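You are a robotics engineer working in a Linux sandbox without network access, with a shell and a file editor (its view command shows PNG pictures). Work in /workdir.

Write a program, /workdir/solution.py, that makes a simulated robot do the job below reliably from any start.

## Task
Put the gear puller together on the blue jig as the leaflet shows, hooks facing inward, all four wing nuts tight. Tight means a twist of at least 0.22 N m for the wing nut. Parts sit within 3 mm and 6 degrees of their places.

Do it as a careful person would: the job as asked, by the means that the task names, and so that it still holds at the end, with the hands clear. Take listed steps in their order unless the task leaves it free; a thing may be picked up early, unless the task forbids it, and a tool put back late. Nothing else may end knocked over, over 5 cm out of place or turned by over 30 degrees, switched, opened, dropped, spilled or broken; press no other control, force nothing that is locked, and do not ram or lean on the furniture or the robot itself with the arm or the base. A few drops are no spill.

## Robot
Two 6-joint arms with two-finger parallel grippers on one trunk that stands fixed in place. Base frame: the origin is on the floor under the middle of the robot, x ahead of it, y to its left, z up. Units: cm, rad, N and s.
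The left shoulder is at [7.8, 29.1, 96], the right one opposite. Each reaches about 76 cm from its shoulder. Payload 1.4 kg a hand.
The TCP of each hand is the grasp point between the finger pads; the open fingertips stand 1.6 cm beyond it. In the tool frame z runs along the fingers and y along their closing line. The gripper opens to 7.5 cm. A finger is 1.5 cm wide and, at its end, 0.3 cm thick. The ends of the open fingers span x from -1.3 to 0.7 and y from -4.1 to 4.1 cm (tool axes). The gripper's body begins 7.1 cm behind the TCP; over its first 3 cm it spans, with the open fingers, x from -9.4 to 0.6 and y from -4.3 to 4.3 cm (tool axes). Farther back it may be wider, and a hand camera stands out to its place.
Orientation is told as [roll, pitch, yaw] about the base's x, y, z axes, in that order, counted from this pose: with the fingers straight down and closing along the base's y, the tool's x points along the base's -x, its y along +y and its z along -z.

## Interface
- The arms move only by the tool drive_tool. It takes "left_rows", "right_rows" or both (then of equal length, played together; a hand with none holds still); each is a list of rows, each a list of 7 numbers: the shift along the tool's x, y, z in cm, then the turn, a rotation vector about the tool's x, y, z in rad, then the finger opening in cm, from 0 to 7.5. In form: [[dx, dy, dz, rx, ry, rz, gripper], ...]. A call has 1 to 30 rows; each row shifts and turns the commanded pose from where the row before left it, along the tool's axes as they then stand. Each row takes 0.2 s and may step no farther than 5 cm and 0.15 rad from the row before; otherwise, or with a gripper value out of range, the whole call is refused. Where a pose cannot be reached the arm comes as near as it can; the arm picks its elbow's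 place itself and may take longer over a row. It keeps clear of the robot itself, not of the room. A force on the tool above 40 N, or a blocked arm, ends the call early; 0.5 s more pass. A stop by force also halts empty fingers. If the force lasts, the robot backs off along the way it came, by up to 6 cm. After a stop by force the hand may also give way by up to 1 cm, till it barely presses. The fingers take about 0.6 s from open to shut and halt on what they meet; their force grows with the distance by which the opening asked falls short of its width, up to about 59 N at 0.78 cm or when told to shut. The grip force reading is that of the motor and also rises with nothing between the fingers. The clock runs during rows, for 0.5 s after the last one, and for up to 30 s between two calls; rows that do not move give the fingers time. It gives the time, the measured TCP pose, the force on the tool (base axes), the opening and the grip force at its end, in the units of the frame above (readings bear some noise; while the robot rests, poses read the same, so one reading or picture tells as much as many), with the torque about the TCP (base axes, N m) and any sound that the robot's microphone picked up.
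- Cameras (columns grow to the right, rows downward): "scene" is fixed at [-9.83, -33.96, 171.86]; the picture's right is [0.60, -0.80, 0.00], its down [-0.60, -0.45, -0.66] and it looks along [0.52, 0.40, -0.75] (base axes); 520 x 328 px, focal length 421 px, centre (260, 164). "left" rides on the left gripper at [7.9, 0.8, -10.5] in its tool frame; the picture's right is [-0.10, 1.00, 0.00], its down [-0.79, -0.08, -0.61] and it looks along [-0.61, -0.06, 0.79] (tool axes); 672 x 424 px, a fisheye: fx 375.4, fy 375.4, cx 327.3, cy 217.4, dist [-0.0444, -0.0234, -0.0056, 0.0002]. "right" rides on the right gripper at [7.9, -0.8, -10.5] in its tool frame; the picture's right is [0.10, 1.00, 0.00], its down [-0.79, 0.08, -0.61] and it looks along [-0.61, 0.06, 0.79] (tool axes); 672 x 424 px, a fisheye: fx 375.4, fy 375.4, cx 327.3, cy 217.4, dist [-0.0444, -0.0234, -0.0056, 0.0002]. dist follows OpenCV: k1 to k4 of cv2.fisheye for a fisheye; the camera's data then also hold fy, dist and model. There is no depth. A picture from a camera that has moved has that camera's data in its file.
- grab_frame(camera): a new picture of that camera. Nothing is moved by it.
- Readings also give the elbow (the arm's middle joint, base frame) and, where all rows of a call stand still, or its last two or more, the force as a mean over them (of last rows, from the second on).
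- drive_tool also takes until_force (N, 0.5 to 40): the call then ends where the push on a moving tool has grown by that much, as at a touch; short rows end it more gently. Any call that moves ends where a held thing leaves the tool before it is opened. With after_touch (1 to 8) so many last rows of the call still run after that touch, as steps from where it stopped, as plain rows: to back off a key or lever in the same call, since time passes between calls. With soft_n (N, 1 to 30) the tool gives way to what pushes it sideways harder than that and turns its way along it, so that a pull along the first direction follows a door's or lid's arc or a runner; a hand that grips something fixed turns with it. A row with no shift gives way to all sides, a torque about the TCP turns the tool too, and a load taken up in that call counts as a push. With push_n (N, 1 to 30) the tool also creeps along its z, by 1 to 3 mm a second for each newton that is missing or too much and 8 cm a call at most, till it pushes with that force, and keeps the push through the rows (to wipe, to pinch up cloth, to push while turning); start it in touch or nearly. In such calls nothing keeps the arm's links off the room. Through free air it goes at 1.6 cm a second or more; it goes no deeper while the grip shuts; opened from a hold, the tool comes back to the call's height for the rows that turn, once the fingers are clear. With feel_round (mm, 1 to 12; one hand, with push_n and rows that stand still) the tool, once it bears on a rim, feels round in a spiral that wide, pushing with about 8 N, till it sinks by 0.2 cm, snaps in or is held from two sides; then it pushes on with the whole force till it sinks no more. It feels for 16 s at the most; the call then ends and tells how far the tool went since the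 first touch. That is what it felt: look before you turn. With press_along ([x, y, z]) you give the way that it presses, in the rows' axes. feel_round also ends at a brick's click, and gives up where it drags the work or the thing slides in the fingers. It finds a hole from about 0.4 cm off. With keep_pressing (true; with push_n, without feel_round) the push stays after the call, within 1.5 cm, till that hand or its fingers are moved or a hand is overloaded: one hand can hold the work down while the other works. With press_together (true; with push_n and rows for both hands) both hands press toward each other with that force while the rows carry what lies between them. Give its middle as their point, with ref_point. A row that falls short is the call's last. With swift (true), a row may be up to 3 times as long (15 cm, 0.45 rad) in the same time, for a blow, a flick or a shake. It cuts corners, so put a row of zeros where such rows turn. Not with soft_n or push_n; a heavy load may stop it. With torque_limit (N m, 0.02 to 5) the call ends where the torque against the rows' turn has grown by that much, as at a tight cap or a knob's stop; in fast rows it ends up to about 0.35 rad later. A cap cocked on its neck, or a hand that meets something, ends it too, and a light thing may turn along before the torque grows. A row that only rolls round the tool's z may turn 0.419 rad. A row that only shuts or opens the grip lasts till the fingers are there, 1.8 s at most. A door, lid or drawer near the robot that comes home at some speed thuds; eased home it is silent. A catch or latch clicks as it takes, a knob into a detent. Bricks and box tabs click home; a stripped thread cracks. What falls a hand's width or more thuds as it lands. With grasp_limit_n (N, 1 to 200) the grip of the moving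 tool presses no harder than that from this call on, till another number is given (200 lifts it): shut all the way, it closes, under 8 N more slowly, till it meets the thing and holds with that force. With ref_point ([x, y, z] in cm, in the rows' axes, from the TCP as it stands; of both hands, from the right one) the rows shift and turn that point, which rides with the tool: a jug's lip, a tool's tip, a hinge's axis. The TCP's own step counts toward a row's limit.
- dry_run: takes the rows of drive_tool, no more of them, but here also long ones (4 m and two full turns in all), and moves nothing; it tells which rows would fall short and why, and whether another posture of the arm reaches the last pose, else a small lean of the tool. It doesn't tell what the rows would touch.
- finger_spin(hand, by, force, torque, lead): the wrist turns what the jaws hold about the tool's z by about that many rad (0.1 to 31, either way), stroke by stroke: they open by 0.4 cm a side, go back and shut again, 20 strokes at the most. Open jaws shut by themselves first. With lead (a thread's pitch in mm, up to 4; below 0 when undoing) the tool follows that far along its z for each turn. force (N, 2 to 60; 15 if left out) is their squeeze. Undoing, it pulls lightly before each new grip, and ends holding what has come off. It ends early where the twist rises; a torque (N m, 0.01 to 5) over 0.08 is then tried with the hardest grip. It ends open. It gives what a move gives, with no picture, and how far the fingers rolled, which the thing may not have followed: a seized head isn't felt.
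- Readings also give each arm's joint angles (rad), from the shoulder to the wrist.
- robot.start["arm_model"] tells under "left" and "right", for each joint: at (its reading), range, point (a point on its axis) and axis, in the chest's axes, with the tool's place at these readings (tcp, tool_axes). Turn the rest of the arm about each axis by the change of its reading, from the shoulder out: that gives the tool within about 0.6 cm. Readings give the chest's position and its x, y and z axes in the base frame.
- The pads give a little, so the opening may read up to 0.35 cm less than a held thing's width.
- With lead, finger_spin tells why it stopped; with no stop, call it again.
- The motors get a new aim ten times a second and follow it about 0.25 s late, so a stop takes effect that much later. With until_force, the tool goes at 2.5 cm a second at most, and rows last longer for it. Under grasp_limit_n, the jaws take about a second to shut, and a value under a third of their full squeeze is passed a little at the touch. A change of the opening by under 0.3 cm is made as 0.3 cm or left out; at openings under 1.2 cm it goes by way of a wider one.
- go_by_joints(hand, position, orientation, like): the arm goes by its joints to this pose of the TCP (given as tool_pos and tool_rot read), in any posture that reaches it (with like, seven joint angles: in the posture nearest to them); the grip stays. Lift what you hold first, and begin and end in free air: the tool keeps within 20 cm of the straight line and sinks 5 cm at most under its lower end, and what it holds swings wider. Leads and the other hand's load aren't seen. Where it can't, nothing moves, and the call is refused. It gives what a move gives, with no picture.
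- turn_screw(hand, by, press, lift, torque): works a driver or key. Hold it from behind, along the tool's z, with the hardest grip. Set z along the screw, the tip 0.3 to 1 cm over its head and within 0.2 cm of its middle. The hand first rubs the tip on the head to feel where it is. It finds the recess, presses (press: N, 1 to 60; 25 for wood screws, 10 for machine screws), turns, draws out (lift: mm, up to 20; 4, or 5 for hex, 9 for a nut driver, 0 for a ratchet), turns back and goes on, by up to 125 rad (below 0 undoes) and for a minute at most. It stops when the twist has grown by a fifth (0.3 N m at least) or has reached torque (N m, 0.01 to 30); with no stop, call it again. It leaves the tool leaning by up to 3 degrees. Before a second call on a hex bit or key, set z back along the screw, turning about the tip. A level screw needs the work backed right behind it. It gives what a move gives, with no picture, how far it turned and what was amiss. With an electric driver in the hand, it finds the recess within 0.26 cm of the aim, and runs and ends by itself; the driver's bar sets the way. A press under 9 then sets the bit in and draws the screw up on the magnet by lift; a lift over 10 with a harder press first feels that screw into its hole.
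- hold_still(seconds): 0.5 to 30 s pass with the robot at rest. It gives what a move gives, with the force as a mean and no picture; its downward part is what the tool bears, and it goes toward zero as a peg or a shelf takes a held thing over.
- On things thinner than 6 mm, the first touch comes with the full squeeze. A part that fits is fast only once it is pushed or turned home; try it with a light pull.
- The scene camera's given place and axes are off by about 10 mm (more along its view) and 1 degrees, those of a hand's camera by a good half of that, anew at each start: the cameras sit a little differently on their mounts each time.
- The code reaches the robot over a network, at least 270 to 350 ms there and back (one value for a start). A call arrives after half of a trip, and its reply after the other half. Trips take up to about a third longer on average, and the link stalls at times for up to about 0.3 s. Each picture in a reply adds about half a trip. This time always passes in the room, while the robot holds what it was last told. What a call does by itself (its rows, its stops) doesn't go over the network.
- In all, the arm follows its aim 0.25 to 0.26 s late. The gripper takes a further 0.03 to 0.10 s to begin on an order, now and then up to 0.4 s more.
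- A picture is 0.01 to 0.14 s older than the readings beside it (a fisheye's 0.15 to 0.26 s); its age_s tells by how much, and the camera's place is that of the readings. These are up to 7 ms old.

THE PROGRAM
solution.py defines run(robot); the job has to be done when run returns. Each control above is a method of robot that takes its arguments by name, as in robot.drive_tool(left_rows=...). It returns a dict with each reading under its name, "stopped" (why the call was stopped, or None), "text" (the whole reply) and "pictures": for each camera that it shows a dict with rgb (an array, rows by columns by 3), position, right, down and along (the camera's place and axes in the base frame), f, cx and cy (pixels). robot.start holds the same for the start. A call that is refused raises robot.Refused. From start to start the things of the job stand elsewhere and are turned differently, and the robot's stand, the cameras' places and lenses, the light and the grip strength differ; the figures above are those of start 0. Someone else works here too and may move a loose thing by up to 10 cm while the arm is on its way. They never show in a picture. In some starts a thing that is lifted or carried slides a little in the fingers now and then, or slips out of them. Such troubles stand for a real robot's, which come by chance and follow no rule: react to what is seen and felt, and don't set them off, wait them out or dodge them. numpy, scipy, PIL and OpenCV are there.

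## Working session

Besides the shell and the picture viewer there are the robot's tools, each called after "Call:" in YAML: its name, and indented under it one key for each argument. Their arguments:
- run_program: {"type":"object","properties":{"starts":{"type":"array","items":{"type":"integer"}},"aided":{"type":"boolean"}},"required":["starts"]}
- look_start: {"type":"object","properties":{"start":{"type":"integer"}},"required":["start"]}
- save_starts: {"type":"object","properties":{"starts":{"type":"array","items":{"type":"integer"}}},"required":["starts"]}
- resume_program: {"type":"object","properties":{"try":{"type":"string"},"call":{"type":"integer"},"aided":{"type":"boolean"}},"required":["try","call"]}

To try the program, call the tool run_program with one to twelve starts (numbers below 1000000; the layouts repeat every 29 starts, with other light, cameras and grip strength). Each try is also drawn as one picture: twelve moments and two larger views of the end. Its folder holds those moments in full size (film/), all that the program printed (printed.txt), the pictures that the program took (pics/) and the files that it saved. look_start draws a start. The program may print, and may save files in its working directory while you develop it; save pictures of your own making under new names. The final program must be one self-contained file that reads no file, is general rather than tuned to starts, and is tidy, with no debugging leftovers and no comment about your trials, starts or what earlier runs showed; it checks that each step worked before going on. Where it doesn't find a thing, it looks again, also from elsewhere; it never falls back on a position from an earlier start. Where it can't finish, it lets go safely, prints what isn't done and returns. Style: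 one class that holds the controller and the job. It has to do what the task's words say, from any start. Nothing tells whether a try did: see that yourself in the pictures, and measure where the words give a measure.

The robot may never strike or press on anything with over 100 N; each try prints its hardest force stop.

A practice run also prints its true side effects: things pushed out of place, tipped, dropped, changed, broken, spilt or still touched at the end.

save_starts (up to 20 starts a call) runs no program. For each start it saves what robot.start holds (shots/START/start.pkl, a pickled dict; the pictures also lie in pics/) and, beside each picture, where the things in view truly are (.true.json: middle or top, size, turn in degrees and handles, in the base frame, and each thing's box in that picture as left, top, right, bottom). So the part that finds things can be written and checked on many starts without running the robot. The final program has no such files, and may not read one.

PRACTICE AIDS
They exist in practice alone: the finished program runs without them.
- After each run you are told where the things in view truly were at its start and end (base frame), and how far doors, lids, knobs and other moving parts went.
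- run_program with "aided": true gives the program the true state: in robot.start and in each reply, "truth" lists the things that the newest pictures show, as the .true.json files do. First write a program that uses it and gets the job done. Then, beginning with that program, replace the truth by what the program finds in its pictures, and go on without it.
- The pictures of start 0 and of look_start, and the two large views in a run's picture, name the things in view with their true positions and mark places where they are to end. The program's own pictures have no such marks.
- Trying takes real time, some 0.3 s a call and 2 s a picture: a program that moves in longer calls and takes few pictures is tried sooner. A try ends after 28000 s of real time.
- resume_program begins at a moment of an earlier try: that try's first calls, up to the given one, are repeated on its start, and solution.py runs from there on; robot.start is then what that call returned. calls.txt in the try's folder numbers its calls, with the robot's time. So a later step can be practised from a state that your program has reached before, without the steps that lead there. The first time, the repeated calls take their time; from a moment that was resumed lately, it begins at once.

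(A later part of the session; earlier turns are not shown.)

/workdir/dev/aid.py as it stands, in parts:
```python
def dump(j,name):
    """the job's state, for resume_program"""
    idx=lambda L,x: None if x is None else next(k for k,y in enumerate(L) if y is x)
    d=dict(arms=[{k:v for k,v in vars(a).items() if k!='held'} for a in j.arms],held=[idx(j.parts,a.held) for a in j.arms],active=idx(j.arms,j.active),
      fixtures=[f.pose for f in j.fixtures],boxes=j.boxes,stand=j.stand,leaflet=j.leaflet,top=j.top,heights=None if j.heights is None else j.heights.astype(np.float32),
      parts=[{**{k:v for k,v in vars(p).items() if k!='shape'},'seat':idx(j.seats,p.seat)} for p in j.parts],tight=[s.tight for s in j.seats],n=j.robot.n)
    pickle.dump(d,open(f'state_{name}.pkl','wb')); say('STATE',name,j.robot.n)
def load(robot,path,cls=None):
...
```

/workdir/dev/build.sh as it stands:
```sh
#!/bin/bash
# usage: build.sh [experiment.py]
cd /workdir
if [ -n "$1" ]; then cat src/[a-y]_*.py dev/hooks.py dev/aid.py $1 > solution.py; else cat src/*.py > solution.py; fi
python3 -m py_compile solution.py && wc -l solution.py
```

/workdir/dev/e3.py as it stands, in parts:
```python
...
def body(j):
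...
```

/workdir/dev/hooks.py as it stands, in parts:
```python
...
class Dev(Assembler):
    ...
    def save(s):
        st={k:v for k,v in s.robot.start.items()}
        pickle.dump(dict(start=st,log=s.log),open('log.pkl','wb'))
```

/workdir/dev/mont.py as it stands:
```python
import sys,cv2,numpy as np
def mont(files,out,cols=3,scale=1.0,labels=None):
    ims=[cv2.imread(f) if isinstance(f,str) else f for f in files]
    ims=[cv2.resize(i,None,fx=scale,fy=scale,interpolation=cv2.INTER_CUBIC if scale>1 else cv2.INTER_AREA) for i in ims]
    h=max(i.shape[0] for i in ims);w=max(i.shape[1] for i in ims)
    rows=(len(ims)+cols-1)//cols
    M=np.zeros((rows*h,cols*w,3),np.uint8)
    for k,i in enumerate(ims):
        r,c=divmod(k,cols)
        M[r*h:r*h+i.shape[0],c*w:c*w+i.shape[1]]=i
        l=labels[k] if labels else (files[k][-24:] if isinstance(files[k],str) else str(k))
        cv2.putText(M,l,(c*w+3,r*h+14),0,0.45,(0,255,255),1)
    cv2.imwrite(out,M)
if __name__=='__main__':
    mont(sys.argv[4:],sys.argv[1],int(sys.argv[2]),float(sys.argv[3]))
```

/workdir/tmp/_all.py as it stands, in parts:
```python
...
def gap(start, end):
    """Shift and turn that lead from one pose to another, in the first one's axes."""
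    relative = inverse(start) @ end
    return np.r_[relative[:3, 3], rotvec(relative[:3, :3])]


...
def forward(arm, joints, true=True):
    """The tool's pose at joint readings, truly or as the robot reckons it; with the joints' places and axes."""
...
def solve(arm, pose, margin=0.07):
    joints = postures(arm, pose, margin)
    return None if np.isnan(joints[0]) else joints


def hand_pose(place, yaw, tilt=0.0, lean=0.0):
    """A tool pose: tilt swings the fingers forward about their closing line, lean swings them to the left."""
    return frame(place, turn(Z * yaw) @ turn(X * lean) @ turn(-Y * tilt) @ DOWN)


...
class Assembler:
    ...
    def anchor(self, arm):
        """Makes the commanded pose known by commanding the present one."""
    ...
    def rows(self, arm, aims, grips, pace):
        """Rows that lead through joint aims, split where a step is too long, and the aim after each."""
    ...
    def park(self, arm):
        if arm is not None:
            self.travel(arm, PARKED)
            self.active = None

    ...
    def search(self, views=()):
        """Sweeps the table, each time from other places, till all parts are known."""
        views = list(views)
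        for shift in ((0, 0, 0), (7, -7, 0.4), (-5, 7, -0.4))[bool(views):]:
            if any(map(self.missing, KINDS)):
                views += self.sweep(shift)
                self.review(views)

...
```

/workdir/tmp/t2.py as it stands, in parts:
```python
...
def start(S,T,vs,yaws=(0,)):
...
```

```bash
cd /workdir; cat dev/hooks.py dev/aid.py dev/full.py; cat dev/plansim.py; cat dev/pic.py
```

```text
import pickle, time
cv2.setNumThreads(1)
np.set_printoptions(precision=2, suppress=True, linewidth=200)
class Spy:
    def __init__(s, robot):
        s.r=robot; s.start=robot.start; s.Refused=robot.Refused; s.log=[]; s.n=0; s.job=None; s.last=robot.start
    def __getattr__(s, name):
        f=getattr(s.r,name)
        def call(**k):
            r=f(**k); s.n+=1; s.last=r
            if r.get('stopped') or any('out of reach' in key for key in r): say('!!',s.n,name,r.get('stopped'),[r[t] for t in r if 'out of reach' in t])
            snd=[l for l in r['text'].split('\n') if 'sound' in l or 'hear' in l or 'micro' in l]
            if snd: say('!! sound',s.n,snd)
            return r
        return call
import builtins,sys,traceback
def say(*a):
    with open('log.txt','a') as f: builtins.print(*a,file=f)
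def fmt(x):
    if isinstance(x,np.ndarray) and x.shape==(6,): return '[%5.1f %5.1f %5.1f |%5.1f %5.1f %5.1f]'%(*x[:3]*10,*np.degrees(x[3:]))
    if isinstance(x,np.ndarray) and x.shape==(3,): return '[%5.1f %5.1f %5.1f]'%(*x*10,)
    if isinstance(x,float): return '%.2f'%x
    return str(x)
class Dev(Assembler):
    def note(s,*a):
        say(s.robot.n,*map(fmt,a))
        if s.log and s.log[-1]['kind']=='pic' and 'tag' not in s.log[-1]: s.log[-1]['tag']=a[0]
    def __init__(s, robot):
        spy=Spy(robot); super().__init__(spy); s.log=[]; s.t0=time.time()
    def look(s, arm, *a, **k):
        v=super().look(arm,*a,**k); r=s.robot.last; pic=dict(r['pictures'][arm.name])
        pic['rgb']=cv2.imencode('.jpg',pic['rgb'],[cv2.IMWRITE_JPEG_QUALITY,97,cv2.IMWRITE_JPEG_SAMPLING_FACTOR,cv2.IMWRITE_JPEG_SAMPLING_FACTOR_444])[1]
        v.n=s.robot.n
        s.log.append(dict(kind='pic',n=s.robot.n,h=arm.name,pic=pic,truth=r.get('truth'),t=s.now['time_s'],q=v.joints,aim=arm.aim.copy(),op=v.opening,pose=v.pose.copy(),error=arm.error.copy(),
            white=arm.white,jig=s.jig.pose,parts=[(p.kind,p.pose,p.grip if p is arm.held else None,p.seat is not None) for p in s.parts]))
        return v
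    def drive(s, arm, aims, *a, **k):
        q0=s.joints(arm); ok=super().drive(arm,aims,*a,**k)
        s.log.append(dict(kind='move',n=s.robot.n,h=arm.name,q0=q0,aim=arm.aim.copy(),q=s.joints(arm),t=s.now['time_s'],F=s.now[arm.name+'_ft_force'],M=s.now[arm.name+'_moment'],op=s.opening(arm),ff=s.now[arm.name+'_finger_force']))
        return ok
    def save(s):
        st={k:v for k,v in s.robot.start.items()}
        pickle.dump(dict(start=st,log=s.log),open('log.pkl','wb'))

def dump(j,name):
    """the job's state, for resume_program"""
    idx=lambda L,x: None if x is None else next(k for k,y in enumerate(L) if y is x)
    d=dict(arms=[{k:v for k,v in vars(a).items() if k!='held'} for a in j.arms],held=[idx(j.parts,a.held) for a in j.arms],active=idx(j.arms,j.active),
      fixtures=[f.pose for f in j.fixtures],boxes=j.boxes,stand=j.stand,leaflet=j.leaflet,top=j.top,heights=None if j.heights is None else j.heights.astype(np.float32),
      parts=[{**{k:v for k,v in vars(p).items() if k!='shape'},'seat':idx(j.seats,p.seat)} for p in j.parts],tight=[s.tight for s in j.seats],n=j.robot.n)
    pickle.dump(d,open(f'state_{name}.pkl','wb')); say('STATE',name,j.robot.n)
def load(robot,path,cls=None):
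    d=pickle.load(open(path,'rb')); j=(cls or Dev).__new__(cls or Dev)
    j.robot=Spy(robot); j.robot.n=d['n']; j.now=robot.start; j.log=[]; j.t0=time.time()
    j.arms=[Item(**a,held=None) for a in d['arms']]; j.active=None if d['active'] is None else j.arms[d['active']]
    j.jig=Item(kind='jig',shape=jig_shape(),pose=d['fixtures'][0]); j.seats=seats(); j.sightings=[]
    for k in ('boxes','stand','leaflet','top','heights'): setattr(j,k,d[k])
    j.fixtures=[j.jig]+[Item(kind=k,shape=s,pose=p) for (k,s),p in zip(BOARDS.items(),d['fixtures'][1:])]
    j.parts=[Item(**p,shape=KINDS[p['kind']].shape) for p in d['parts']]
    for p in j.parts:
        if p.seat is not None: p.seat=j.seats[p.seat]; p.seat.part=p
    for s,t in zip(j.seats,d['tight']): s.tight=t
    for a,h in zip(j.arms,d['held']): a.held=None if h is None else j.parts[h]
    return j
class Full(Dev):
    def fill(s,seat):
        k=s.seats.index(seat); dump(s,f's{k}'); s.save(); say('######## seat',k,seat.kind,'t',s.now['time_s'],'cpu',round(time.process_time()))
        super().fill(seat)
    def get_ready(s):
        super().get_ready()
        for p in s.parts: say('part',p.kind,p.pose[:3,3].round(1),'up',fmt(float(p.pose[2,2])),'merit',fmt(p.merit))
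def run(robot):
    j=Full(robot)
    try: j.work(); say('END',j.now['time_s'],'cpu',time.process_time())
    except Exception: say(traceback.format_exc()); print('crashed')
    finally: j.save()
exec(open('/workdir/dev/data.py').read())
import os
FULL=os.environ.get('FULL')
def sim(s):
    j=job(s); t=time.time(); out=[]
    for p in j.parts: p.failures=0
    for seat in j.seats:
        for n in range(7):
            try: m=j.next_move(seat)
            except Failed as e:
                out.append(f'FAIL[{seat.kind}{seat.pose[0,3]:.0f}]')
                for p in j.parts:
                    if j.suits(p,seat):
                        g=grips_of(p.kind); T=p.pose@g.tools; st=np.array([j.strain(a,T) for a in j.arms]); hc=j.hold_costs(p,[p.pose],2,1.2)
                        out.append(f"<{p.pose[:3,3].round(1)} up{p.pose[2,2]:.2f} yaw{np.degrees(heading(p.pose)):.0f} reach{np.isfinite(st).sum(1)} ok{np.isfinite(hc).sum((0,2))} seat{np.isfinite(j.seat_goals(p,seat)[1]).sum((0,2))}>")
                p=next((p for p in j.parts if j.suits(p,seat)),None)
                if p: p.seat=seat; p.pose=j.jig.pose@seat.pose
                seat.part=p or 1; break
            T=m.pose@m.tool; p=m.part
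            tag=f"{p.kind[0]}{'' if m.seat else '~'}{m.arm.name[0].upper()}{np.degrees(np.arcsin(-T[2,0])):.0f}"+(f"/{np.degrees(np.arcsin(T[2,1])):.0f}" if abs(T[2,1])>.1 else '')+('H' if m.width==.7 else 'T' if m.width>4 else '')+('^' if p.pose[2,2]<.5 and p.kind!='jaw' else '')+(f"({m.cost:.0f})" if m.cost>5 else '')
            out.append(tag); p.pose=m.pose
            if KINDS[p.kind].topple and p.pose[2,2]>.5: p.pose=level(*p.pose[:2,3],j.heights[cell_of(p.pose[:3,3])],heading(p.pose)) if not m.seat else p.pose
            if m.seat: p.seat=seat; seat.part=p; break
        else: out.append('LOOP')
    print(s,j.jig.pose[:2,3].round(0),f'{time.time()-t:.0f}s',' '.join(o for o in out if FULL or '(' in o or '<' in o or 'FAIL' in o or '~' in o),flush=True)
if __name__=='__main__':
    t=time.time(); print({k:len(grips_of(k).costs) for k in KINDS},time.time()-t)
    for s in sys.argv[1:]: sim(int(s))
"""pic.py RUN call[,call..] [w] [scale] [overlay] : crops round the fingertips"""
exec(open('/workdir/dev/lib.py').read())
import os
w=int(sys.argv[2]) if len(sys.argv)>2 else 160; sc=int(sys.argv[3]) if len(sys.argv)>3 else 3; ov=len(sys.argv)>4
ims=[];tags=[];D={}
for spec in sys.argv[1].split(','):
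    if ':' in spec: run,spec=spec.split(':')
    if run not in D: D[run]=loadrun(run)
    e=min(D[run]['pics'],key=lambda e:abs(e['n']-int(spec))); v=viewof(e)
    v.raw=(255*(v.raw/255)**0.7).astype(np.uint8)
    A=make_arm(e['h'],pickle.load(open('/workdir/shots/0/start.pkl','rb'))); A.error=e['error']; T=tool_at(A,e['q'])
    th=[(KINDS[k].shape,p if g is None else T@g) for k,p,g,s in e['parts']]
    im=draw(v,(th if sys.argv[4]=='all' else [(KINDS[t.kind].shape,e['jig']@t.pose) for t in seats() if t.kind in sys.argv[4].split(',')]) if ov else [],th if ov and sys.argv[4]=='all' else [],sc)
    x=int(np.clip(345-w/2,0,672-w)); h=min(424,w*4//5); y=int(np.clip(int(os.environ.get('CY',215))-h/2,0,424-h))
    ims.append(cv2.rotate(im[y*sc:(y+h)*sc,x*sc:(x+w)*sc],cv2.ROTATE_180)); tags.append(f"{run} #{e['n']} {e.get('tag','')}")
mont(ims,'/workdir/tmp/a.png',max(1,1400//(w*sc)),1,tags)
```

```bash
cd /workdir; ls runs | tail -8; ls runs/027_start22; grep -v -E 'identify|review|jig' runs/027_start22/log.txt | tail -40; cat dev/lib.py; cat dev/data.py
```

```text
025_start26
025_start27
025_start28
026_start21
027_start0
027_start13
027_start22
027_start8
calls.txt
film
film.png
log.pkl
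log.txt
pics
printed.txt
solution.py
state_s0.pkl
state_s1.pkl
state_s10.pkl
state_s11.pkl
state_s12.pkl
state_s13.pkl
state_s14.pkl
state_s15.pkl
state_s16.pkl
state_s2.pkl
state_s3.pkl
state_s4.pkl
state_s5.pkl
state_s6.pkl
state_s7.pkl
state_s8.pkl
state_s9.pkl
557 swung 0.47 [  0.8  -0.2   0.6 | -0.0  -0.5  -0.8]
558 shut 1.88 1.80 30.20
!! 559 drive_tool stopped in row 6 (right hand): the torque grew by the amount asked; the commanded pose is now the measured one []
560 twisted False -0.17 [0.09, -0.11, -0.01] [ -1.1   2.2  -0.2 | -0.1   0.0 -22.3]
561 proof 0.42 [0.17, -0.07, 0.46] [ -1.5   2.1  -0.3 | -0.2   0.1 -25.1]
564 nut 0.68 [  0.3  -0.1   0.3 |  0.1  -0.1 118.2] off [  1.4   2.4   0.6 | -1.1   0.3 -152.9]
STATE s16 565
######## seat 16 nut t 1172.5 cpu 74
565 === move nut nut right True 0.34 [19.9, -39.6, 73.9] 10.06 1.88 1172.50
!! 566 drive_tool None ["row 24 (row 24: the arm would meet the robot's body; short by 0.8 cm and 0.052 rad)"]
567 !! trouble the arm was stopped
575 === move nut nut right True 0.81 [19.9, -39.7, 74.0] 10.03 1.88 1200.00
!! 576 drive_tool None ["row 2 (row 2: the arm would meet the robot's body; short by 1.1 cm and 0.105 rad)"]
577 !! trouble the arm was stopped
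583 === move nut nut right True 0.43 [19.8, -39.6, 74.3] 10.15 1.88 1215.50
!! 584 drive_tool None ["row 1 (row 1: the arm would meet the robot's body; short by 0.4 cm and 0.052 rad)"]
585 !! trouble the arm was stopped
591 === move nut nut right True 1.57 [19.8, -39.6, 74.3] 9.99 1.88 1230.60
!! 592 drive_tool None ["row 29 (row 29: the arm would meet the robot's body; short by 0.3 cm and 0.035 rad)"]
593 !! trouble the arm was stopped
601 === move nut nut right True 1.69 [19.9, -39.6, 74.1] 9.96 1.88 1254.50
!! 602 drive_tool None ["row 2 (row 2: the arm would meet the robot's body; short by 1.1 cm and 0.105 rad)"]
603 !! trouble the arm was stopped
611 === move nut nut right True 1.19 [19.8, -39.6, 74.3] 10.13 1.88 1282.20
!! 612 drive_tool None ["row 30 (row 30: the arm would meet the robot's body; short by 0.7 cm and 0.052 rad)"]
613 !! trouble the arm was stopped
621 === move nut nut right True 1.25 [19.9, -39.7, 74.1] 19.90 1.88 1307.90
!! 622 drive_tool None ["row 1 (row 1: the arm would meet the robot's body; short by 0.3 cm and 0.017 rad)"]
623 !! trouble the arm was stopped
631 === move nut nut right True 1.34 [19.8, -39.6, 74.3] 14.92 1.88 1334.70
!! 632 drive_tool None ["row 2 (row 2: the arm would meet the robot's body; short by 1.4 cm and 0.07 rad)"]
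633 !! trouble the arm was stopped
641 === move nut nut right True 0.50 [19.9, -39.6, 74.3] 14.99 1.88 1360.90
!! 642 drive_tool None ["row 2 (row 2: the arm would meet the robot's body; short by 0.5 cm and 0.07 rad)"]
643 !! trouble the arm was stopped
651 === move nut nut right True 1.32 [19.8, -39.6, 74.3] 14.94 1.88 1386.60
!! 652 drive_tool None ["row 1 (row 1: the arm would meet the robot's body; short by 0.4 cm and 0.017 rad)"]
653 !! trouble the arm was stopped
!! 660 drive_tool None ["row 8 (row 8: the arm would meet the robot's body; short by 0.2 cm and 0.07 rad)"]
END 1414.8 cpu 115.543888401
import sys,glob,pickle,time
for f in sorted(glob.glob('/workdir/src/[a-y]_*.py')): _src=globals().get('_src','')+open(f).read()
open('/workdir/tmp/_all.py','w').write(_src); exec(compile(_src,'/workdir/tmp/_all.py','exec')); del _src
sys.path.insert(0,'/workdir/dev')
from mont import mont
np.set_printoptions(precision=3,suppress=True,linewidth=200)
def draw(view,things,others=(),s=2,img=None,col=(0,255,0)):
    im=cv2.resize(np.clip(view.raw[:,:,::-1] if hasattr(view,'raw') else view.rgb[:,:,::-1],0,255).astype(np.uint8),None,fx=s,fy=s,interpolation=cv2.INTER_CUBIC) if img is None else img
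    for shape,pose in things:
      for u in pixels_of(view,carry(pose,shape.points[outline(view,shape,pose,others)])):
        x,y=np.round((u+0.5)*s-0.5).astype(int); im[y,x]=col
        if s>=3: im[y:y+2,x:x+2]=col
    return im
def crop(view,im,p,w,h,s):
    u=pixels_of(view,p); x=int(np.clip(u[0]-w/2,0,672-w));y=int(np.clip(u[1]-h/2,0,424-h))
    return cv2.rotate(im[y*s:(y+h)*s,x*s:(x+w)*s],cv2.ROTATE_180)
def loadrun(run):
    d=pickle.load(open(glob.glob(f'/workdir/runs/{run}/log.pkl')[0],'rb'))
    d['pics']=[e for e in d['log'] if e['kind']=='pic']
    return d
def rgb(e): return cv2.imdecode(e['pic']['rgb'],1)
def viewof(e,pose=None):
    p=dict(e['pic']);p['rgb']=rgb(e); v=make_view(p,e['pose'] if pose is None else pose); v.raw=p['rgb']; v.opening=e['op']; v.joints=e['q']; return v
exec(open('/workdir/dev/lib.py').read())
RUNS={int(r.split('start')[1]):r.split('/')[-1] for r in sorted(glob.glob('/workdir/runs/02[345]_*'))}
def survey(s):
    run=RUNS[s]; d=loadrun(run); j=Assembler(Item(start=d['start'])); A={a.name:a for a in j.arms}
    (j.arms[0].error,j.arms[1].error),j.jig.pose=pickle.load(open(f'/workdir/runs/{run}/cal.pkl','rb'))
    j.note=lambda *a:None
    views=[];T={}
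    for e in d['pics']:
        p=dict(e['pic']);p['rgb']=rgb(e); v=j.view_of(A[e['h']],p,e['q'],e['op']); v.raw=p['rgb']; v.tag=e.get('tag'); views.append(v)
        for t in e['truth'] or (): T[(t['name'],tuple(np.round(np.array(t['centre'])/1.0)))]=t
    return j,views,list(T.values())
def job(s,views=False):
    """a job with the detector's saved findings"""
    if views: j,V,T=survey(s)
    else: j=Assembler(Item(start=pickle.load(open(f'/workdir/shots/{s}/start.pkl','rb')))) if 0 else Assembler(Item(start=loadrun(RUNS[s])['start'])); V=None
    d=pickle.load(open(f'/workdir/tmp/det{s}.pkl','rb')); j.note=lambda *a:None
    for a,e in zip(j.arms,d['errors']): a.error=e
    j.jig.pose=d['fixtures'][0]; j.fixtures[1:]=[Item(kind=k,shape=sh,pose=p) for (k,sh),p in zip(BOARDS.items(),d['fixtures'][1:])]
    j.parts=[Item(kind=k,shape=KINDS[k].shape,pose=p,sway=w,grip=None,seat=None,failures=0) for k,p,w in d['parts']]
    j.boxes,j.top,j.heights=j.stand+d['boxes'][-4:],d['top'],d['heights']; j.leaflet=d['boxes'][-4][0]
    for v in V or (): v.pose,v.tool=j.camera(v.arm,v.joints),tool_at(v.arm,v.joints)
    return (j,V) if views else j
```

```bash
cd /workdir; grep -l dry_run dev/*.py; grep -h -A6 dry_run dev/e*.py | head -60; ls runs/027_start22/film
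```

```text
dev/e11.py
dev/e2.py
dev/e3.py
            r=robot.dry_run(right_rows=[[*gap(here,a).tolist(),3.0],[*gap(a,b).tolist(),3.0]])
            t=r['text']
            if first or ('robot' in t and len(out)<9 and y==-8): say(t[:400]); first=False
            out.append('X' if 'short' in t and 'no row' not in t.lower() and 'none' not in t.lower() else 'ok')
        say(yaw,tilt,y,out)
    j.travel(arm,solve(arm,hand_pose((36,-12,100),0.3,-0.6),0.0) if 0 else np.array([0.9,0.3,1.6,0.9,1.57,-1.9]))
    j.look(arm)
--
            t=robot.dry_run(right_rows=rows)['text']
            import re
            m=re.search(r'\(row (\d+): ([^;]*)',t)
            print(y,z,tl,yw,(34-int(m.group(1)),m.group(2)) if m else t[:80])
    j.save()
--
            t=robot.dry_run(right_rows=rows)['text']
            m=re.search(r'row (\d+): ([^;]*)',t)
            print(y,z,tl,yw,(34-int(m.group(1)),m.group(2)[:60]) if m else t[:80])
    print(robot.dry_run(right_rows=[[0,0,0,0,0,0,7.5]])['text'])
def run(robot):
    j=Dev(robot); L,R=j.arms
    print(os.path.exists('/workdir/NOTES.md'),os.getcwd())
    try:
        setup(j,robot.start['truth'])
        for a in j.arms: j.anchor(a)
00_0s.png
01_40s.png
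02_92s.png
03_135s.png
04_229s.png
05_325s.png
06_502s.png
07_693s.png
08_857s.png
09_1003s.png
10_1241s.png
11_1415s.png
```

```bash
cd /workdir; cat dev/e3.py | head -50; cat dev/e11.py | head -50; cat runs/027_start22/printed.txt | head
```

```text
import os,re,traceback
def rel(j,arm,part,goal):
    g=gap(goal,j.tool(arm)@part.grip); return np.r_[g[:3]*10,np.degrees(g[3:])]
def sight(j,arm,part,seat,tag):
    v=j.look(arm); j.log[-1]['tag']=tag; f=j.held_fit(v,part,(0.08,0.04,0.08,0.02,0.04,0.04)); d=gap(part.grip,f.grip); part.grip=f.grip
    g=j.jig_fit(v,0.2); goal=(g.motion if g else np.eye(4))@seat
    print(tag,'held %.2f jig %.2f'%(f.match,g.match if g else 0),'dgrip',d[:3]*10,np.degrees(d[3:]),'fix',(goal[:3,3]-seat[:3,3])*10,'rel',rel(j,arm,part,goal)); j.log[-1].update(grip=part.grip,kind2=part.kind)
    return goal
def body(j):
    robot=j.robot; a=j.arms[1]
    for y in (-5,-52):
      for z in (76,84):
        for tl,yw in ((0,0),(-0.4,0),(0,1.2 if y>-30 else -1.2)):
            p0=forward(a,a.aim,False)[0]; rows=[]
            for x in [34]+list(range(32,14,-1)):
                p=hand_pose([x,y,z],yw,tl); rows.append([*gap(p0,p).tolist(),7.5]); p0=p
            t=robot.dry_run(right_rows=rows)['text']
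            m=re.search(r'row (\d+): ([^;]*)',t)
            print(y,z,tl,yw,(34-int(m.group(1)),m.group(2)[:60]) if m else t[:80])
    print(robot.dry_run(right_rows=[[0,0,0,0,0,0,7.5]])['text'])
def run(robot):
    j=Dev(robot); L,R=j.arms
    print(os.path.exists('/workdir/NOTES.md'),os.getcwd())
    try:
        setup(j,robot.start['truth'])
        for a in j.arms: j.anchor(a)
        for a,b in ((L,R),(R,L)):
            j.park(b); j.learn_arm(a); add_truth(j,j.robot.last['truth']); print(a.error,j.jig.pose[:2,3],heading(j.jig.pose),a.sag,a.friction)
        j.park(R); dump(j,'cal'); body(j); last=None
        for k,seat in enumerate(j.seats[:4]):
            S=j.jig.pose@seat.pose
            plans=[(j.plan(p,[S@m for m in KINDS['bolt'].alike],seat.drop),p) for p in j.parts if p.kind=='bolt' and not p.placed]
            plans=[x for x in plans if x[0]]
            if not plans: print('no plan'); continue
            plan,part=min(plans,key=lambda x:x[0].cost); arm=plan.arm
            if last is not None and last is not arm: j.park(last)
            last=arm
            print('=== bolt',k,arm.name,plan.cost,'tilt',np.degrees(np.arcsin(-(plan.goal@plan.grip.tool)[2,0])),j.robot.n)
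            j.take(part,plan)
            up=lambda h,goal: frame(Z*(seat.drop+h))@goal@inverse(part.grip)
            j.travel(arm,solve(arm,up(3,plan.goal)))
            j.line(arm,up(0.9,plan.goal))
            goal=sight(j,arm,part,plan.goal,'hover')
            j.line(arm,up(0.35,goal))
            for it in range(5):
                e=j.reach(arm,up(0.35,goal),part.grip[:3,3],(0.03,0.03,0.15,0.03,0.03,0.012),1); print('  reach',round(e,1),rel(j,arm,part,goal))
                if e<1: break
            goal=sight(j,arm,part,plan.goal,'aimed'); dump(j,f'b{k}')
            if k%2==0:
                q=j.stance(arm); dz=jacobian(arm,q)[2,1]
def run(robot):
    j=Dev(robot)
    arm=j.arms[1]
    for a in j.arms: j.anchor(a); j.active=a; j.park(a)
    j.travel(arm,solve(arm,hand_pose((30,-20,90),0.3)))
    here=forward(arm,arm.aim,False)[0]
    first=True
    for yaw,tilt in ((0,0),(1.57,0),(0,-0.3)):
      for y in (-45,-38,-30,-22,-15,-8,0,8):
        out=[]
        for x in (22,20,18,16,14,12):
            a=hand_pose((28,y,77),yaw,tilt); b=hand_pose((x,y,76),yaw,tilt)
            q=solve(arm,b,0.02)
            if q is None: out.append('ik'); continue
            r=robot.dry_run(right_rows=[[*gap(here,a).tolist(),3.0],[*gap(a,b).tolist(),3.0]])
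            t=r['text']
            if first or ('robot' in t and len(out)<9 and y==-8): say(t[:400]); first=False
            out.append('X' if 'short' in t and 'no row' not in t.lower() and 'none' not in t.lower() else 'ok')
        say(yaw,tilt,y,out)
    j.travel(arm,solve(arm,hand_pose((36,-12,100),0.3,-0.6),0.0) if 0 else np.array([0.9,0.3,1.6,0.9,1.57,-1.9]))
    j.look(arm)
    j.save()
Not finished: the arm was stopped.
```

View /workdir/runs/027_start22/film/10_1241s.png

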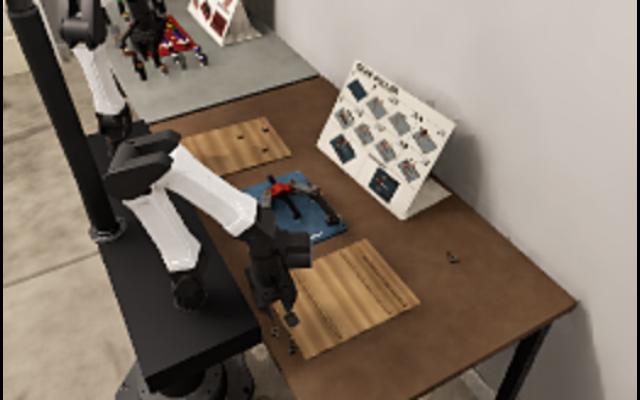

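```bash
cd /workdir; cat > dev/e12.py <<'EOF'
import re
def run(robot):
    j=Dev(robot)
    for a in j.arms: j.anchor(a); j.active=a; j.park(a)
    rng=np.random.default_rng(int(abs(robot.start['left_tool_pos'][0]*1000))); out=[]
    for n in range(330):
        arm=j.arms[n%3>0]; sg=1 if arm.name=='left' else -1
        y=sg*rng.uniform(-8,62); z=rng.choice([75.3,75.5,76,77,rng.uniform(76,84),rng.uniform(80,96)])
        yaw=np.arctan2(y-arm.foot[1],14)*rng.choice([0,1,1])+rng.uniform(-1.9,1.9)*rng.choice([0.4,1,1]); tilt=rng.uniform(-0.6,0.7); lean=rng.choice([0,0,0,rng.uniform(-0.5,0.5)])
        op=rng.choice([2.5,5.4])
        xs=[x for x in np.r_[36,np.arange(31,9,-0.75)][:30]]
        qs=[solve(arm,hand_pose((x,y,z),yaw,tilt,lean),0.03) for x in xs]
        qs=list(takewhile(lambda q:q is not None,qs))
        if len(qs)<6: continue
        p0=forward(arm,arm.aim,False)[0]; rows=[]
        for x in xs[:len(qs)]:
            p=hand_pose((x,y,z),yaw,tilt,lean); rows.append([*gap(p0,p).tolist(),float(op)]); p0=p
        try: t=robot.dry_run(**{arm.name+'_rows':rows})['text']
        except robot.Refused as e: t='refused '+str(e)
        out.append(dict(h=arm.name,y=y,z=z,yaw=yaw,tilt=tilt,lean=lean,op=op,xs=xs[:len(qs)],t=t))
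        if n%20==0: pickle.dump((robot.start['arm_model'],robot.start['chest position'],out),open('probe.pkl','wb'))
    pickle.dump((robot.start['arm_model'],robot.start['chest position'],out),open('probe.pkl','wb'))
    j.save()
EOF
dev/build.sh dev/e12.py
```

```text
1922 solution.py
```

Call:
run_program:
  starts: [22,13,21]

```text
start 22: the program ran to its end; ended at 134 s after 303 calls; force stops 0; side effects: none; picture: runs/028_start22/film.png
truly, at the start (base frame, cm): puller yoke middle [54.0, 40.2, 76.6], turned 84.0 degrees; puller jaw middle [28.5, 31.0, 75.5], turned 177.0 degrees; puller jaw middle [51.4, 6.0, 75.6], turned 75.0 degrees; link bolt middle [54.3, -2.1, 76.0], turned 137.0 degrees; puller link middle [48.4, -28.3, 75.9], turned 0.0 degrees; brass washer middle [32.8, -28.3, 75.8], turned -90.0 degrees; link bolt middle [45.3, -22.7, 76.0], turned -176.0 degrees; puller link middle [48.4, -34.1, 75.9], turned 0.0 degrees; brass washer middle [32.8, -34.1, 75.8], turned -90.0 degrees; link bolt middle [25.3, -21.8, 76.0], turned 66.0 degrees; puller link middle [48.4, -39.9, 75.9], turned 0.0 degrees; brass washer middle [32.8, -39.9, 75.8], turned -90.0 degrees; link bolt middle [29.2, -51.9, 76.0], turned 13.0 degrees; puller link middle [48.4, -45.7, 75.9], turned 0.0 degrees; brass washer middle [32.8, -45.7, 75.8], turned -90.0 degrees; wing nut middle [22.2, -44.9, 75.1], turned 51.0 degrees
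truly, at the end (base frame, cm): puller yoke middle [54.0, 40.2, 76.6], turned 84.0 degrees; puller jaw middle [28.5, 31.0, 75.5], turned 177.0 degrees; puller jaw middle [51.4, 6.0, 75.6], turned 75.0 degrees; link bolt middle [54.3, -2.1, 76.0], turned 137.0 degrees; puller link middle [48.4, -28.3, 75.9], turned 0.0 degrees; brass washer middle [32.8, -28.3, 75.8], turned -90.0 degrees; link bolt middle [45.3, -22.7, 76.0], turned -176.0 degrees; puller link middle [48.4, -34.1, 75.9], turned 0.0 degrees; brass washer middle [32.8, -34.1, 75.8], turned -90.0 degrees; link bolt middle [25.3, -21.8, 76.0], turned 66.0 degrees; puller link middle [48.4, -39.9, 75.9], turned 0.0 degrees; brass washer middle [32.8, -39.9, 75.8], turned -90.0 degrees; link bolt middle [29.2, -51.9, 76.0], turned 13.0 degrees; puller link middle [48.4, -45.7, 75.9], turned 0.0 degrees; brass washer middle [32.8, -45.7, 75.8], turned -90.0 degrees; wing nut middle [22.2, -44.9, 75.1], turned 51.0 degrees

start 13: the program ran to its end; ended at 113 s after 297 calls; force stops 0; side effects: none; picture: runs/028_start13/film.png
truly, at the start (base frame, cm): puller yoke middle [40.5, 11.9, 76.7], turned -54.0 degrees; puller jaw middle [31.3, 35.7, 75.5], turned 177.0 degrees; puller jaw middle [38.6, 35.3, 75.5], turned -3.0 degrees; link bolt middle [39.0, -47.5, 74.7], turned 4.0 degrees; puller link middle [48.4, -23.3, 75.9], turned 0.0 degrees; brass washer middle [32.8, -23.3, 75.8], turned -90.0 degrees; link bolt middle [32.4, -49.7, 76.0], turned 177.0 degrees; puller link middle [48.4, -29.1, 75.9], turned 0.0 degrees; brass washer middle [32.8, -29.1, 75.8], turned -90.0 degrees; link bolt middle [40.9, -50.2, 76.0], turned -165.0 degrees; puller link middle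 [48.4, -34.9, 75.9], turned 0.0 degrees; brass washer middle [32.8, -34.9, 75.8], turned -90.0 degrees; link bolt middle [35.7, -55.2, 76.0], turned -6.0 degrees; puller link middle [48.4, -40.7, 75.9], turned 0.0 degrees; brass washer middle [32.8, -40.7, 75.8], turned -90.0 degrees; wing nut middle [23.0, -10.3, 75.1], turned 39.0 degrees
truly, at the end (base frame, cm): puller yoke middle [40.5, 11.9, 76.7], turned -54.0 degrees; puller jaw middle [31.3, 35.7, 75.5], turned 177.0 degrees; puller jaw middle [38.6, 35.3, 75.5], turned -3.0 degrees; link bolt middle [39.0, -47.5, 74.7], turned 4.0 degrees; puller link middle [48.4, -23.3, 75.9], turned 0.0 degrees; brass washer middle [32.8, -23.3, 75.8], turned -90.0 degrees; link bolt middle [32.4, -49.7, 76.0], turned 177.0 degrees; puller link middle [48.4, -29.1, 75.9], turned 0.0 degrees; brass washer middle [32.8, -29.1, 75.8], turned -90.0 degrees; link bolt middle [40.9, -50.2, 76.0], turned -165.0 degrees; puller link middle [48.4, -34.9, 75.9], turned 0.0 degrees; brass washer middle [32.8, -34.9, 75.8], turned -90.0 degrees; link bolt middle [35.7, -55.2, 76.0], turned -6.0 degrees; puller link middle [48.4, -40.7, 75.9], turned 0.0 degrees; brass washer middle [32.8, -40.7, 75.8], turned -90.0 degrees; wing nut middle [23.0, -10.3, 75.1], turned 39.0 degrees

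start 21: the program ran to its end; ended at 107 s after 293 calls; force stops 0; side effects: none; picture: runs/028_start21/film.png
truly, at the start (base frame, cm): puller yoke middle [54.6, 69.4, 76.6], turned 153.0 degrees; puller jaw middle [31.8, 66.4, 75.5], turned 166.0 degrees; puller jaw middle [38.9, 64.6, 75.5], turned -14.0 degrees; link bolt middle [56.4, 35.3, 76.0], turned 170.0 degrees; puller link middle [48.4, 6.7, 75.9], turned 0.0 degrees; brass washer middle [32.8, 6.7, 75.8], turned -90.0 degrees; link bolt middle [42.2, -23.8, 76.0], turned 129.0 degrees; puller link middle [48.4, 0.9, 75.9], turned 0.0 degrees; brass washer middle [32.8, 0.9, 75.8], turned -90.0 degrees; link bolt middle [27.2, 17.3, 76.0], turned -80.0 degrees; puller link middle [48.4, -4.9, 75.9], turned 0.0 degrees; brass washer middle [32.8, -4.9, 75.8], turned -90.0 degrees; link bolt middle [60.0, -12.7, 76.0], turned 126.0 degrees; puller link middle [48.4, -10.7, 75.9], turned 0.0 degrees; brass washer middle [32.8, -10.7, 75.8], turned -90.0 degrees; wing nut middle [20.1, -12.0, 75.1], turned -118.0 degrees
truly, at the end (base frame, cm): puller yoke middle [54.6, 69.4, 76.6], turned 153.0 degrees; puller jaw middle [31.8, 66.4, 75.5], turned 166.0 degrees; puller jaw middle [38.9, 64.6, 75.5], turned -14.0 degrees; link bolt middle [56.4, 35.3, 76.0], turned 170.0 degrees; puller link middle [48.4, 6.7, 75.9], turned 0.0 degrees; brass washer middle [32.8, 6.7, 75.8], turned -90.0 degrees; link bolt middle [42.2, -23.8, 76.0], turned 129.0 degrees; puller link middle [48.4, 0.9, 75.9], turned 0.0 degrees; brass washer middle [32.8, 0.9, 75.8], turned -90.0 degrees; link bolt middle [27.2, 17.3, 76.0], turned -80.0 degrees; puller link middle [48.4, -4.9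, 75.9], turned 0.0 degrees; brass washer middle [32.8, -4.9, 75.8], turned -90.0 degrees; link bolt middle [60.0, -12.7, 76.0], turned 126.0 degrees; puller link middle [48.4, -10.7, 75.9], turned 0.0 degrees; brass washer middle [32.8, -10.7, 75.8], turned -90.0 degrees; wing nut middle [20.1, -12.0, 75.1], turned -118.0 degrees
```

```bash
cd /workdir; cat > dev/body.py <<'EOF'
exec(open('/workdir/dev/lib.py').read())
import re
D=[]
for r in sorted(glob.glob('/workdir/runs/028_*')):
    m,c,out=pickle.load(open(r+'/probe.pkl','rb')); print(r,c,m['left']['point'][0],m['right']['point'][0],len(out)); D+=out
if __name__=='__main__':
    from collections import Counter
    print(Counter(re.sub(r'[\d.]+','#',d['t'])[:110] for d in D).most_common(12))
    for d in D[:4]: print(d['t'][:700]); print()
EOF
python3 dev/body.py
```

```text
/workdir/runs/028_start13 [0.01, -0.0, 95.99] [6.0, 30.0, -4.09] [6.0, -30.0, -4.09] 293
/workdir/runs/028_start21 [-0.01, -0.0, 96.0] [6.0, 30.0, -4.09] [6.0, -30.0, -4.09] 289
/workdir/runs/028_start22 [0.0, -0.02, 96.0] [6.0, 30.0, -4.09] [6.0, -30.0, -4.09] 299
[('every row is in reach', 169), ("right hand would fall short: row #, #, #, #, #, #, #, #, #, #, # (row #: the arm would meet the robot's body; ", 42), ('right hand would fall short: row #, #, #, #, #, #, #, #, #, #, #, #, #, # (row #: the arm would meet the robot', 41), ('right hand would fall short: row #, #, #, #, #, #, #, #, #, #, #, #, #, #, #, #, #, #, #, #, #, #, #, #, #, #,', 37), ("right hand would fall short: row #, #, #, #, #, #, #, #, #, #, #, #, # (row #: the arm would meet the robot's ", 36), ("right hand would fall short: row #, #, #, #, #, #, #, #, #, # (row #: the arm would meet the robot's body; sho", 34), ("right hand would fall short: row #, #, #, #, #, #, #,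 #, #, #, #, # (row #: the arm would meet the robot's bod", 32), ('right hand would fall short: row #, #, #, #, #, #, #, #, #, #, #, #, #, #, # (row #: the arm would meet the ro', 32), ('right hand would fall short: row #, #, #, #, #, #, #, #, #, #, #, #, #, #, #, #, # (row #: the arm would meet ', 30), ('right hand would fall short: row #, #, #, #, #, #, #, #, #, #, #, #, #, #, #, #, #, # (row #: the arm would me', 24), ('right hand would fall short: row #, #, #, #, #, #, #, #, #, #, #, #, #, #, #, # (row #: the arm would meet the', 23), ("right hand would fall short: row #, #, #, #, #, #, #, # (row #: the arm would meet the robot's body; short by ", 22)]
left hand would fall short: row 7, 8, 9, 10, 11, 12, 13, 14, 15, 16, 17, 18, 19, 20, 21, 22, 23, 24, 25 (row 7: the arm would meet the robot's body; short by 0.6 cm and 0.0 rad; no clear posture reaches the last pose from here)

right hand would fall short: row 23, 24, 25, 26, 27, 28, 29, 30 (row 23: the arm would meet the robot's body; short by 0.8 cm and 0.0 rad; no clear posture reaches the last pose from here; it does with the tool turned by [0.227, 0.14, -0.017] rad about the base axes)

every row is in reach

every row is in reach
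```

```bash
cd /workdir; cat > dev/body2.py <<'EOF'
__name__='x'
exec(open('/workdir/dev/body.py').read())
from collections import Counter
from scipy.optimize import least_squares
L=[];F=[]
print(Counter(re.search(r'\(row \d+: ([^;]*)',d['t']).group(1) if 'row 1' in d['t'] or '(row' in d['t'] else d['t'][:30] for d in D))
for d in D:
    m=re.search(r"\(row (\d+): the arm would meet the robot's body; short by ([\d.]+) cm and ([\d.]+)",d['t'])
    if m and int(m.group(1))>2:
        k=int(m.group(1))-1; d['x']=d['xs'][k]+float(m.group(2)); L.append(d)
    elif 'every row' in d['t']: d['x']=d['xs'][-1]; F.append(d)
print(len(L),len(F))
pickle.dump((L,F),open('/workdir/tmp/body.pkl','wb'))
for d in sorted(L,key=lambda d:d['tilt']):
    if d['z']<77.1 and d['lean']==0 and abs(d['yaw'])<0.35: print(d['h'],'y %.1f z %.1f yaw %.2f tilt %.2f op %.1f x %.1f'%(d['y'],d['z'],d['yaw'],d['tilt'],d['op'],d['x']))
EOF
python3 dev/body2.py
```

```text
/workdir/runs/028_start13 [0.01, -0.0, 95.99] [6.0, 30.0, -4.09] [6.0, -30.0, -4.09] 293
/workdir/runs/028_start21 [-0.01, -0.0, 96.0] [6.0, 30.0, -4.09] [6.0, -30.0, -4.09] 289
/workdir/runs/028_start22 [0.0, -0.02, 96.0] [6.0, 30.0, -4.09] [6.0, -30.0, -4.09] 299
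Counter({"the arm would meet the robot's body": 696, 'every row is in reach': 169, 'joint 6 at its end (1 is at the shoulder)': 15, 'joint 4 at its end (1 is at the shoulder)': 1})
679 169
right y -21.7 z 77.0 yaw 0.24 tilt -0.60 op 5.4 x 16.7
left y 33.0 z 75.5 yaw -0.07 tilt -0.57 op 2.5 x 15.1
right y -5.6 z 77.0 yaw -0.30 tilt -0.56 op 2.5 x 17.4
right y -16.2 z 75.5 yaw 0.31 tilt -0.51 op 5.4 x 16.7
right y -24.1 z 75.5 yaw -0.30 tilt -0.50 op 2.5 x 16.7
right y -18.3 z 76.0 yaw 0.05 tilt -0.49 op 5.4 x 15.7
right y -16.0 z 76.0 yaw 0.11 tilt -0.48 op 2.5 x 15.9
left y 2.6 z 77.0 yaw 0.23 tilt -0.47 op 5.4 x 17.0
right y -21.3 z 77.0 yaw 0.08 tilt -0.47 op 2.5 x 16.4
left y 28.4 z 77.0 yaw 0.03 tilt -0.45 op 2.5 x 16.1
right y -32.4 z 75.3 yaw -0.11 tilt -0.42 op 2.5 x 15.8
left y 22.9 z 75.3 yaw -0.28 tilt -0.40 op 2.5 x 16.9
left y 2.7 z 76.0 yaw -0.08 tilt -0.40 op 5.4 x 16.1
left y 6.3 z 77.0 yaw -0.33 tilt -0.39 op 2.5 x 17.8
right y -5.1 z 77.0 yaw 0.25 tilt -0.39 op 5.4 x 17.4
right y -27.8 z 76.0 yaw -0.03 tilt -0.38 op 2.5 x 15.8
left y 21.3 z 76.0 yaw -0.23 tilt -0.34 op 5.4 x 17.1
right y -18.2 z 76.0 yaw -0.26 tilt -0.30 op 2.5 x 17.4
right y -34.1 z 77.0 yaw 0.22 tilt -0.27 op 5.4 x 17.6
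right y -12.8 z 77.0 yaw -0.29 tilt -0.25 op 2.5 x 17.9
right y -2.7 z 75.3 yaw 0.11 tilt -0.22 op 2.5 x 16.8
right y -1.5 z 77.0 yaw 0.21 tilt -0.22 op 2.5 x 17.6
left y 25.5 z 75.5 yaw 0.23 tilt -0.21 op 2.5 x 17.4
left y 17.8 z 75.3 yaw -0.21 tilt -0.20 op 5.4 x 17.4
left y -7.6 z 77.0 yaw 0.17 tilt -0.18 op 5.4 x 17.6
right y -45.8 z 76.0 yaw -0.24 tilt -0.16 op 5.4 x 15.7
right y -33.6 z 77.0 yaw -0.17 tilt -0.16 op 5.4 x 17.6
right y -15.3 z 76.0 yaw 0.10 tilt -0.15 op 2.5 x 17.1
right y -28.6 z 77.0 yaw 0.11 tilt -0.14 op 2.5 x 18.1
right y -10.4 z 76.0 yaw -0.28 tilt -0.13 op 5.4 x 18.1
left y -4.2 z 75.3 yaw -0.11 tilt -0.12 op 5.4 x 17.1
right y -38.8 z 77.0 yaw 0.24 tilt -0.09 op 2.5 x 18.1
right y -20.7 z 75.5 yaw 0.34 tilt -0.09 op 2.5 x 18.5
right y -16.0 z 75.5 yaw 0.14 tilt -0.08 op 5.4 x 17.4
left y 5.6 z 77.0 yaw 0.15 tilt -0.05 op 2.5 x 17.8
left y 23.9 z 75.3 yaw -0.14 tilt 0.01 op 5.4 x 25.3
right y -37.1 z 75.5 yaw 0.13 tilt 0.02 op 2.5 x 23.1
left y 20.5 z 75.3 yaw 0.09 tilt 0.02 op 5.4 x 25.6
left y 5.3 z 75.5 yaw 0.20 tilt 0.03 op 5.4 x 25.2
right y -40.3 z 76.8 yaw 0.12 tilt 0.04 op 2.5 x 18.0
right y -10.6 z 76.0 yaw -0.14 tilt 0.05 op 2.5 x 18.1
left y 11.5 z 75.3 yaw 0.10 tilt 0.05 op 2.5 x 26.1
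right y -34.6 z 76.9 yaw 0.20 tilt 0.07 op 2.5 x 20.1
left y 6.8 z 75.3 yaw -0.26 tilt 0.08 op 5.4 x 26.2
right y 7.9 z 75.5 yaw -0.29 tilt 0.08 op 2.5 x 26.2
left y 20.4 z 76.0 yaw 0.26 tilt 0.09 op 2.5 x 25.9
right y 7.3 z 77.0 yaw -0.13 tilt 0.10 op 5.4 x 18.5
right y -15.0 z 75.5 yaw -0.22 tilt 0.10 op 5.4 x 26.8
left y 28.9 z 75.3 yaw 0.20 tilt 0.10 op 2.5 x 27.0
left y 34.1 z 75.5 yaw -0.07 tilt 0.11 op 2.5 x 27.2
left y 46.8 z 75.3 yaw -0.27 tilt 0.12 op 2.5 x 19.4
right y 1.4 z 77.0 yaw -0.35 tilt 0.14 op 2.5 x 20.0
right y -26.1 z 76.0 yaw 0.34 tilt 0.14 op 5.4 x 26.8
left y 12.6 z 75.5 yaw 0.27 tilt 0.16 op 2.5 x 27.9
right y -27.7 z 75.5 yaw 0.11 tilt 0.17 op 5.4 x 28.4
right y -43.4 z 76.0 yaw 0.15 tilt 0.18 op 5.4 x 19.1
right y 7.5 z 75.5 yaw -0.27 tilt 0.22 op 2.5 x 29.1
left y 44.0 z 76.0 yaw 0.28 tilt 0.24 op 2.5 x 29.0
right y -6.1 z 77.1 yaw -0.03 tilt 0.25 op 2.5 x 28.4
right y -5.3 z 76.0 yaw 0.20 tilt 0.30 op 5.4 x 29.6
right y 6.9 z 76.0 yaw -0.01 tilt 0.30 op 2.5 x 29.9
left y 39.2 z 77.0 yaw 0.13 tilt 0.30 op 2.5 x 29.6
right y -21.6 z 75.5 yaw 0.16 tilt 0.31 op 2.5 x 29.6
right y -9.4 z 76.0 yaw 0.31 tilt 0.31 op 2.5 x 29.2
left y -0.9 z 75.5 yaw 0.20 tilt 0.33 op 5.4 x 29.9
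right y -40.1 z 77.0 yaw -0.28 tilt 0.33 op 2.5 x 29.9
left y 9.0 z 75.3 yaw -0.28 tilt 0.33 op 2.5 x 29.6
left y 0.0 z 77.0 yaw 0.16 tilt 0.35 op 2.5 x 30.1
left y 13.8 z 75.5 yaw 0.04 tilt 0.37 op 5.4 x 30.3
right y -14.1 z 75.3 yaw -0.08 tilt 0.39 op 2.5 x 30.4
right y -10.6 z 77.0 yaw 0.06 tilt 0.39 op 2.5 x 30.4
right y -38.4 z 77.0 yaw -0.34 tilt 0.42 op 5.4 x 30.4
right y -0.6 z 77.0 yaw -0.01 tilt 0.45 op 2.5 x 31.1
right y 0.3 z 75.5 yaw 0.33 tilt 0.45 op 5.4 x 30.3
right y 2.0 z 75.3 yaw 0.24 tilt 0.46 op 2.5 x 30.6
right y 1.5 z 75.5 yaw -0.02 tilt 0.46 op 5.4 x 31.1
right y -8.7 z 76.0 yaw 0.20 tilt 0.48 op 5.4 x 30.8
left y 21.9 z 75.3 yaw 0.10 tilt 0.48 op 5.4 x 31.1
right y -3.9 z 76.0 yaw -0.21 tilt 0.50 op 5.4 x 31.1
left y 38.5 z 76.0 yaw 0.28 tilt 0.54 op 5.4 x 31.2
right y -34.2 z 75.5 yaw 0.34 tilt 0.54 op 2.5 x 30.8
right y -48.8 z 75.3 yaw 0.08 tilt 0.60 op 5.4 x 20.9
right y -7.6 z 75.3 yaw 0.30 tilt 0.63 op 5.4 x 31.1
```

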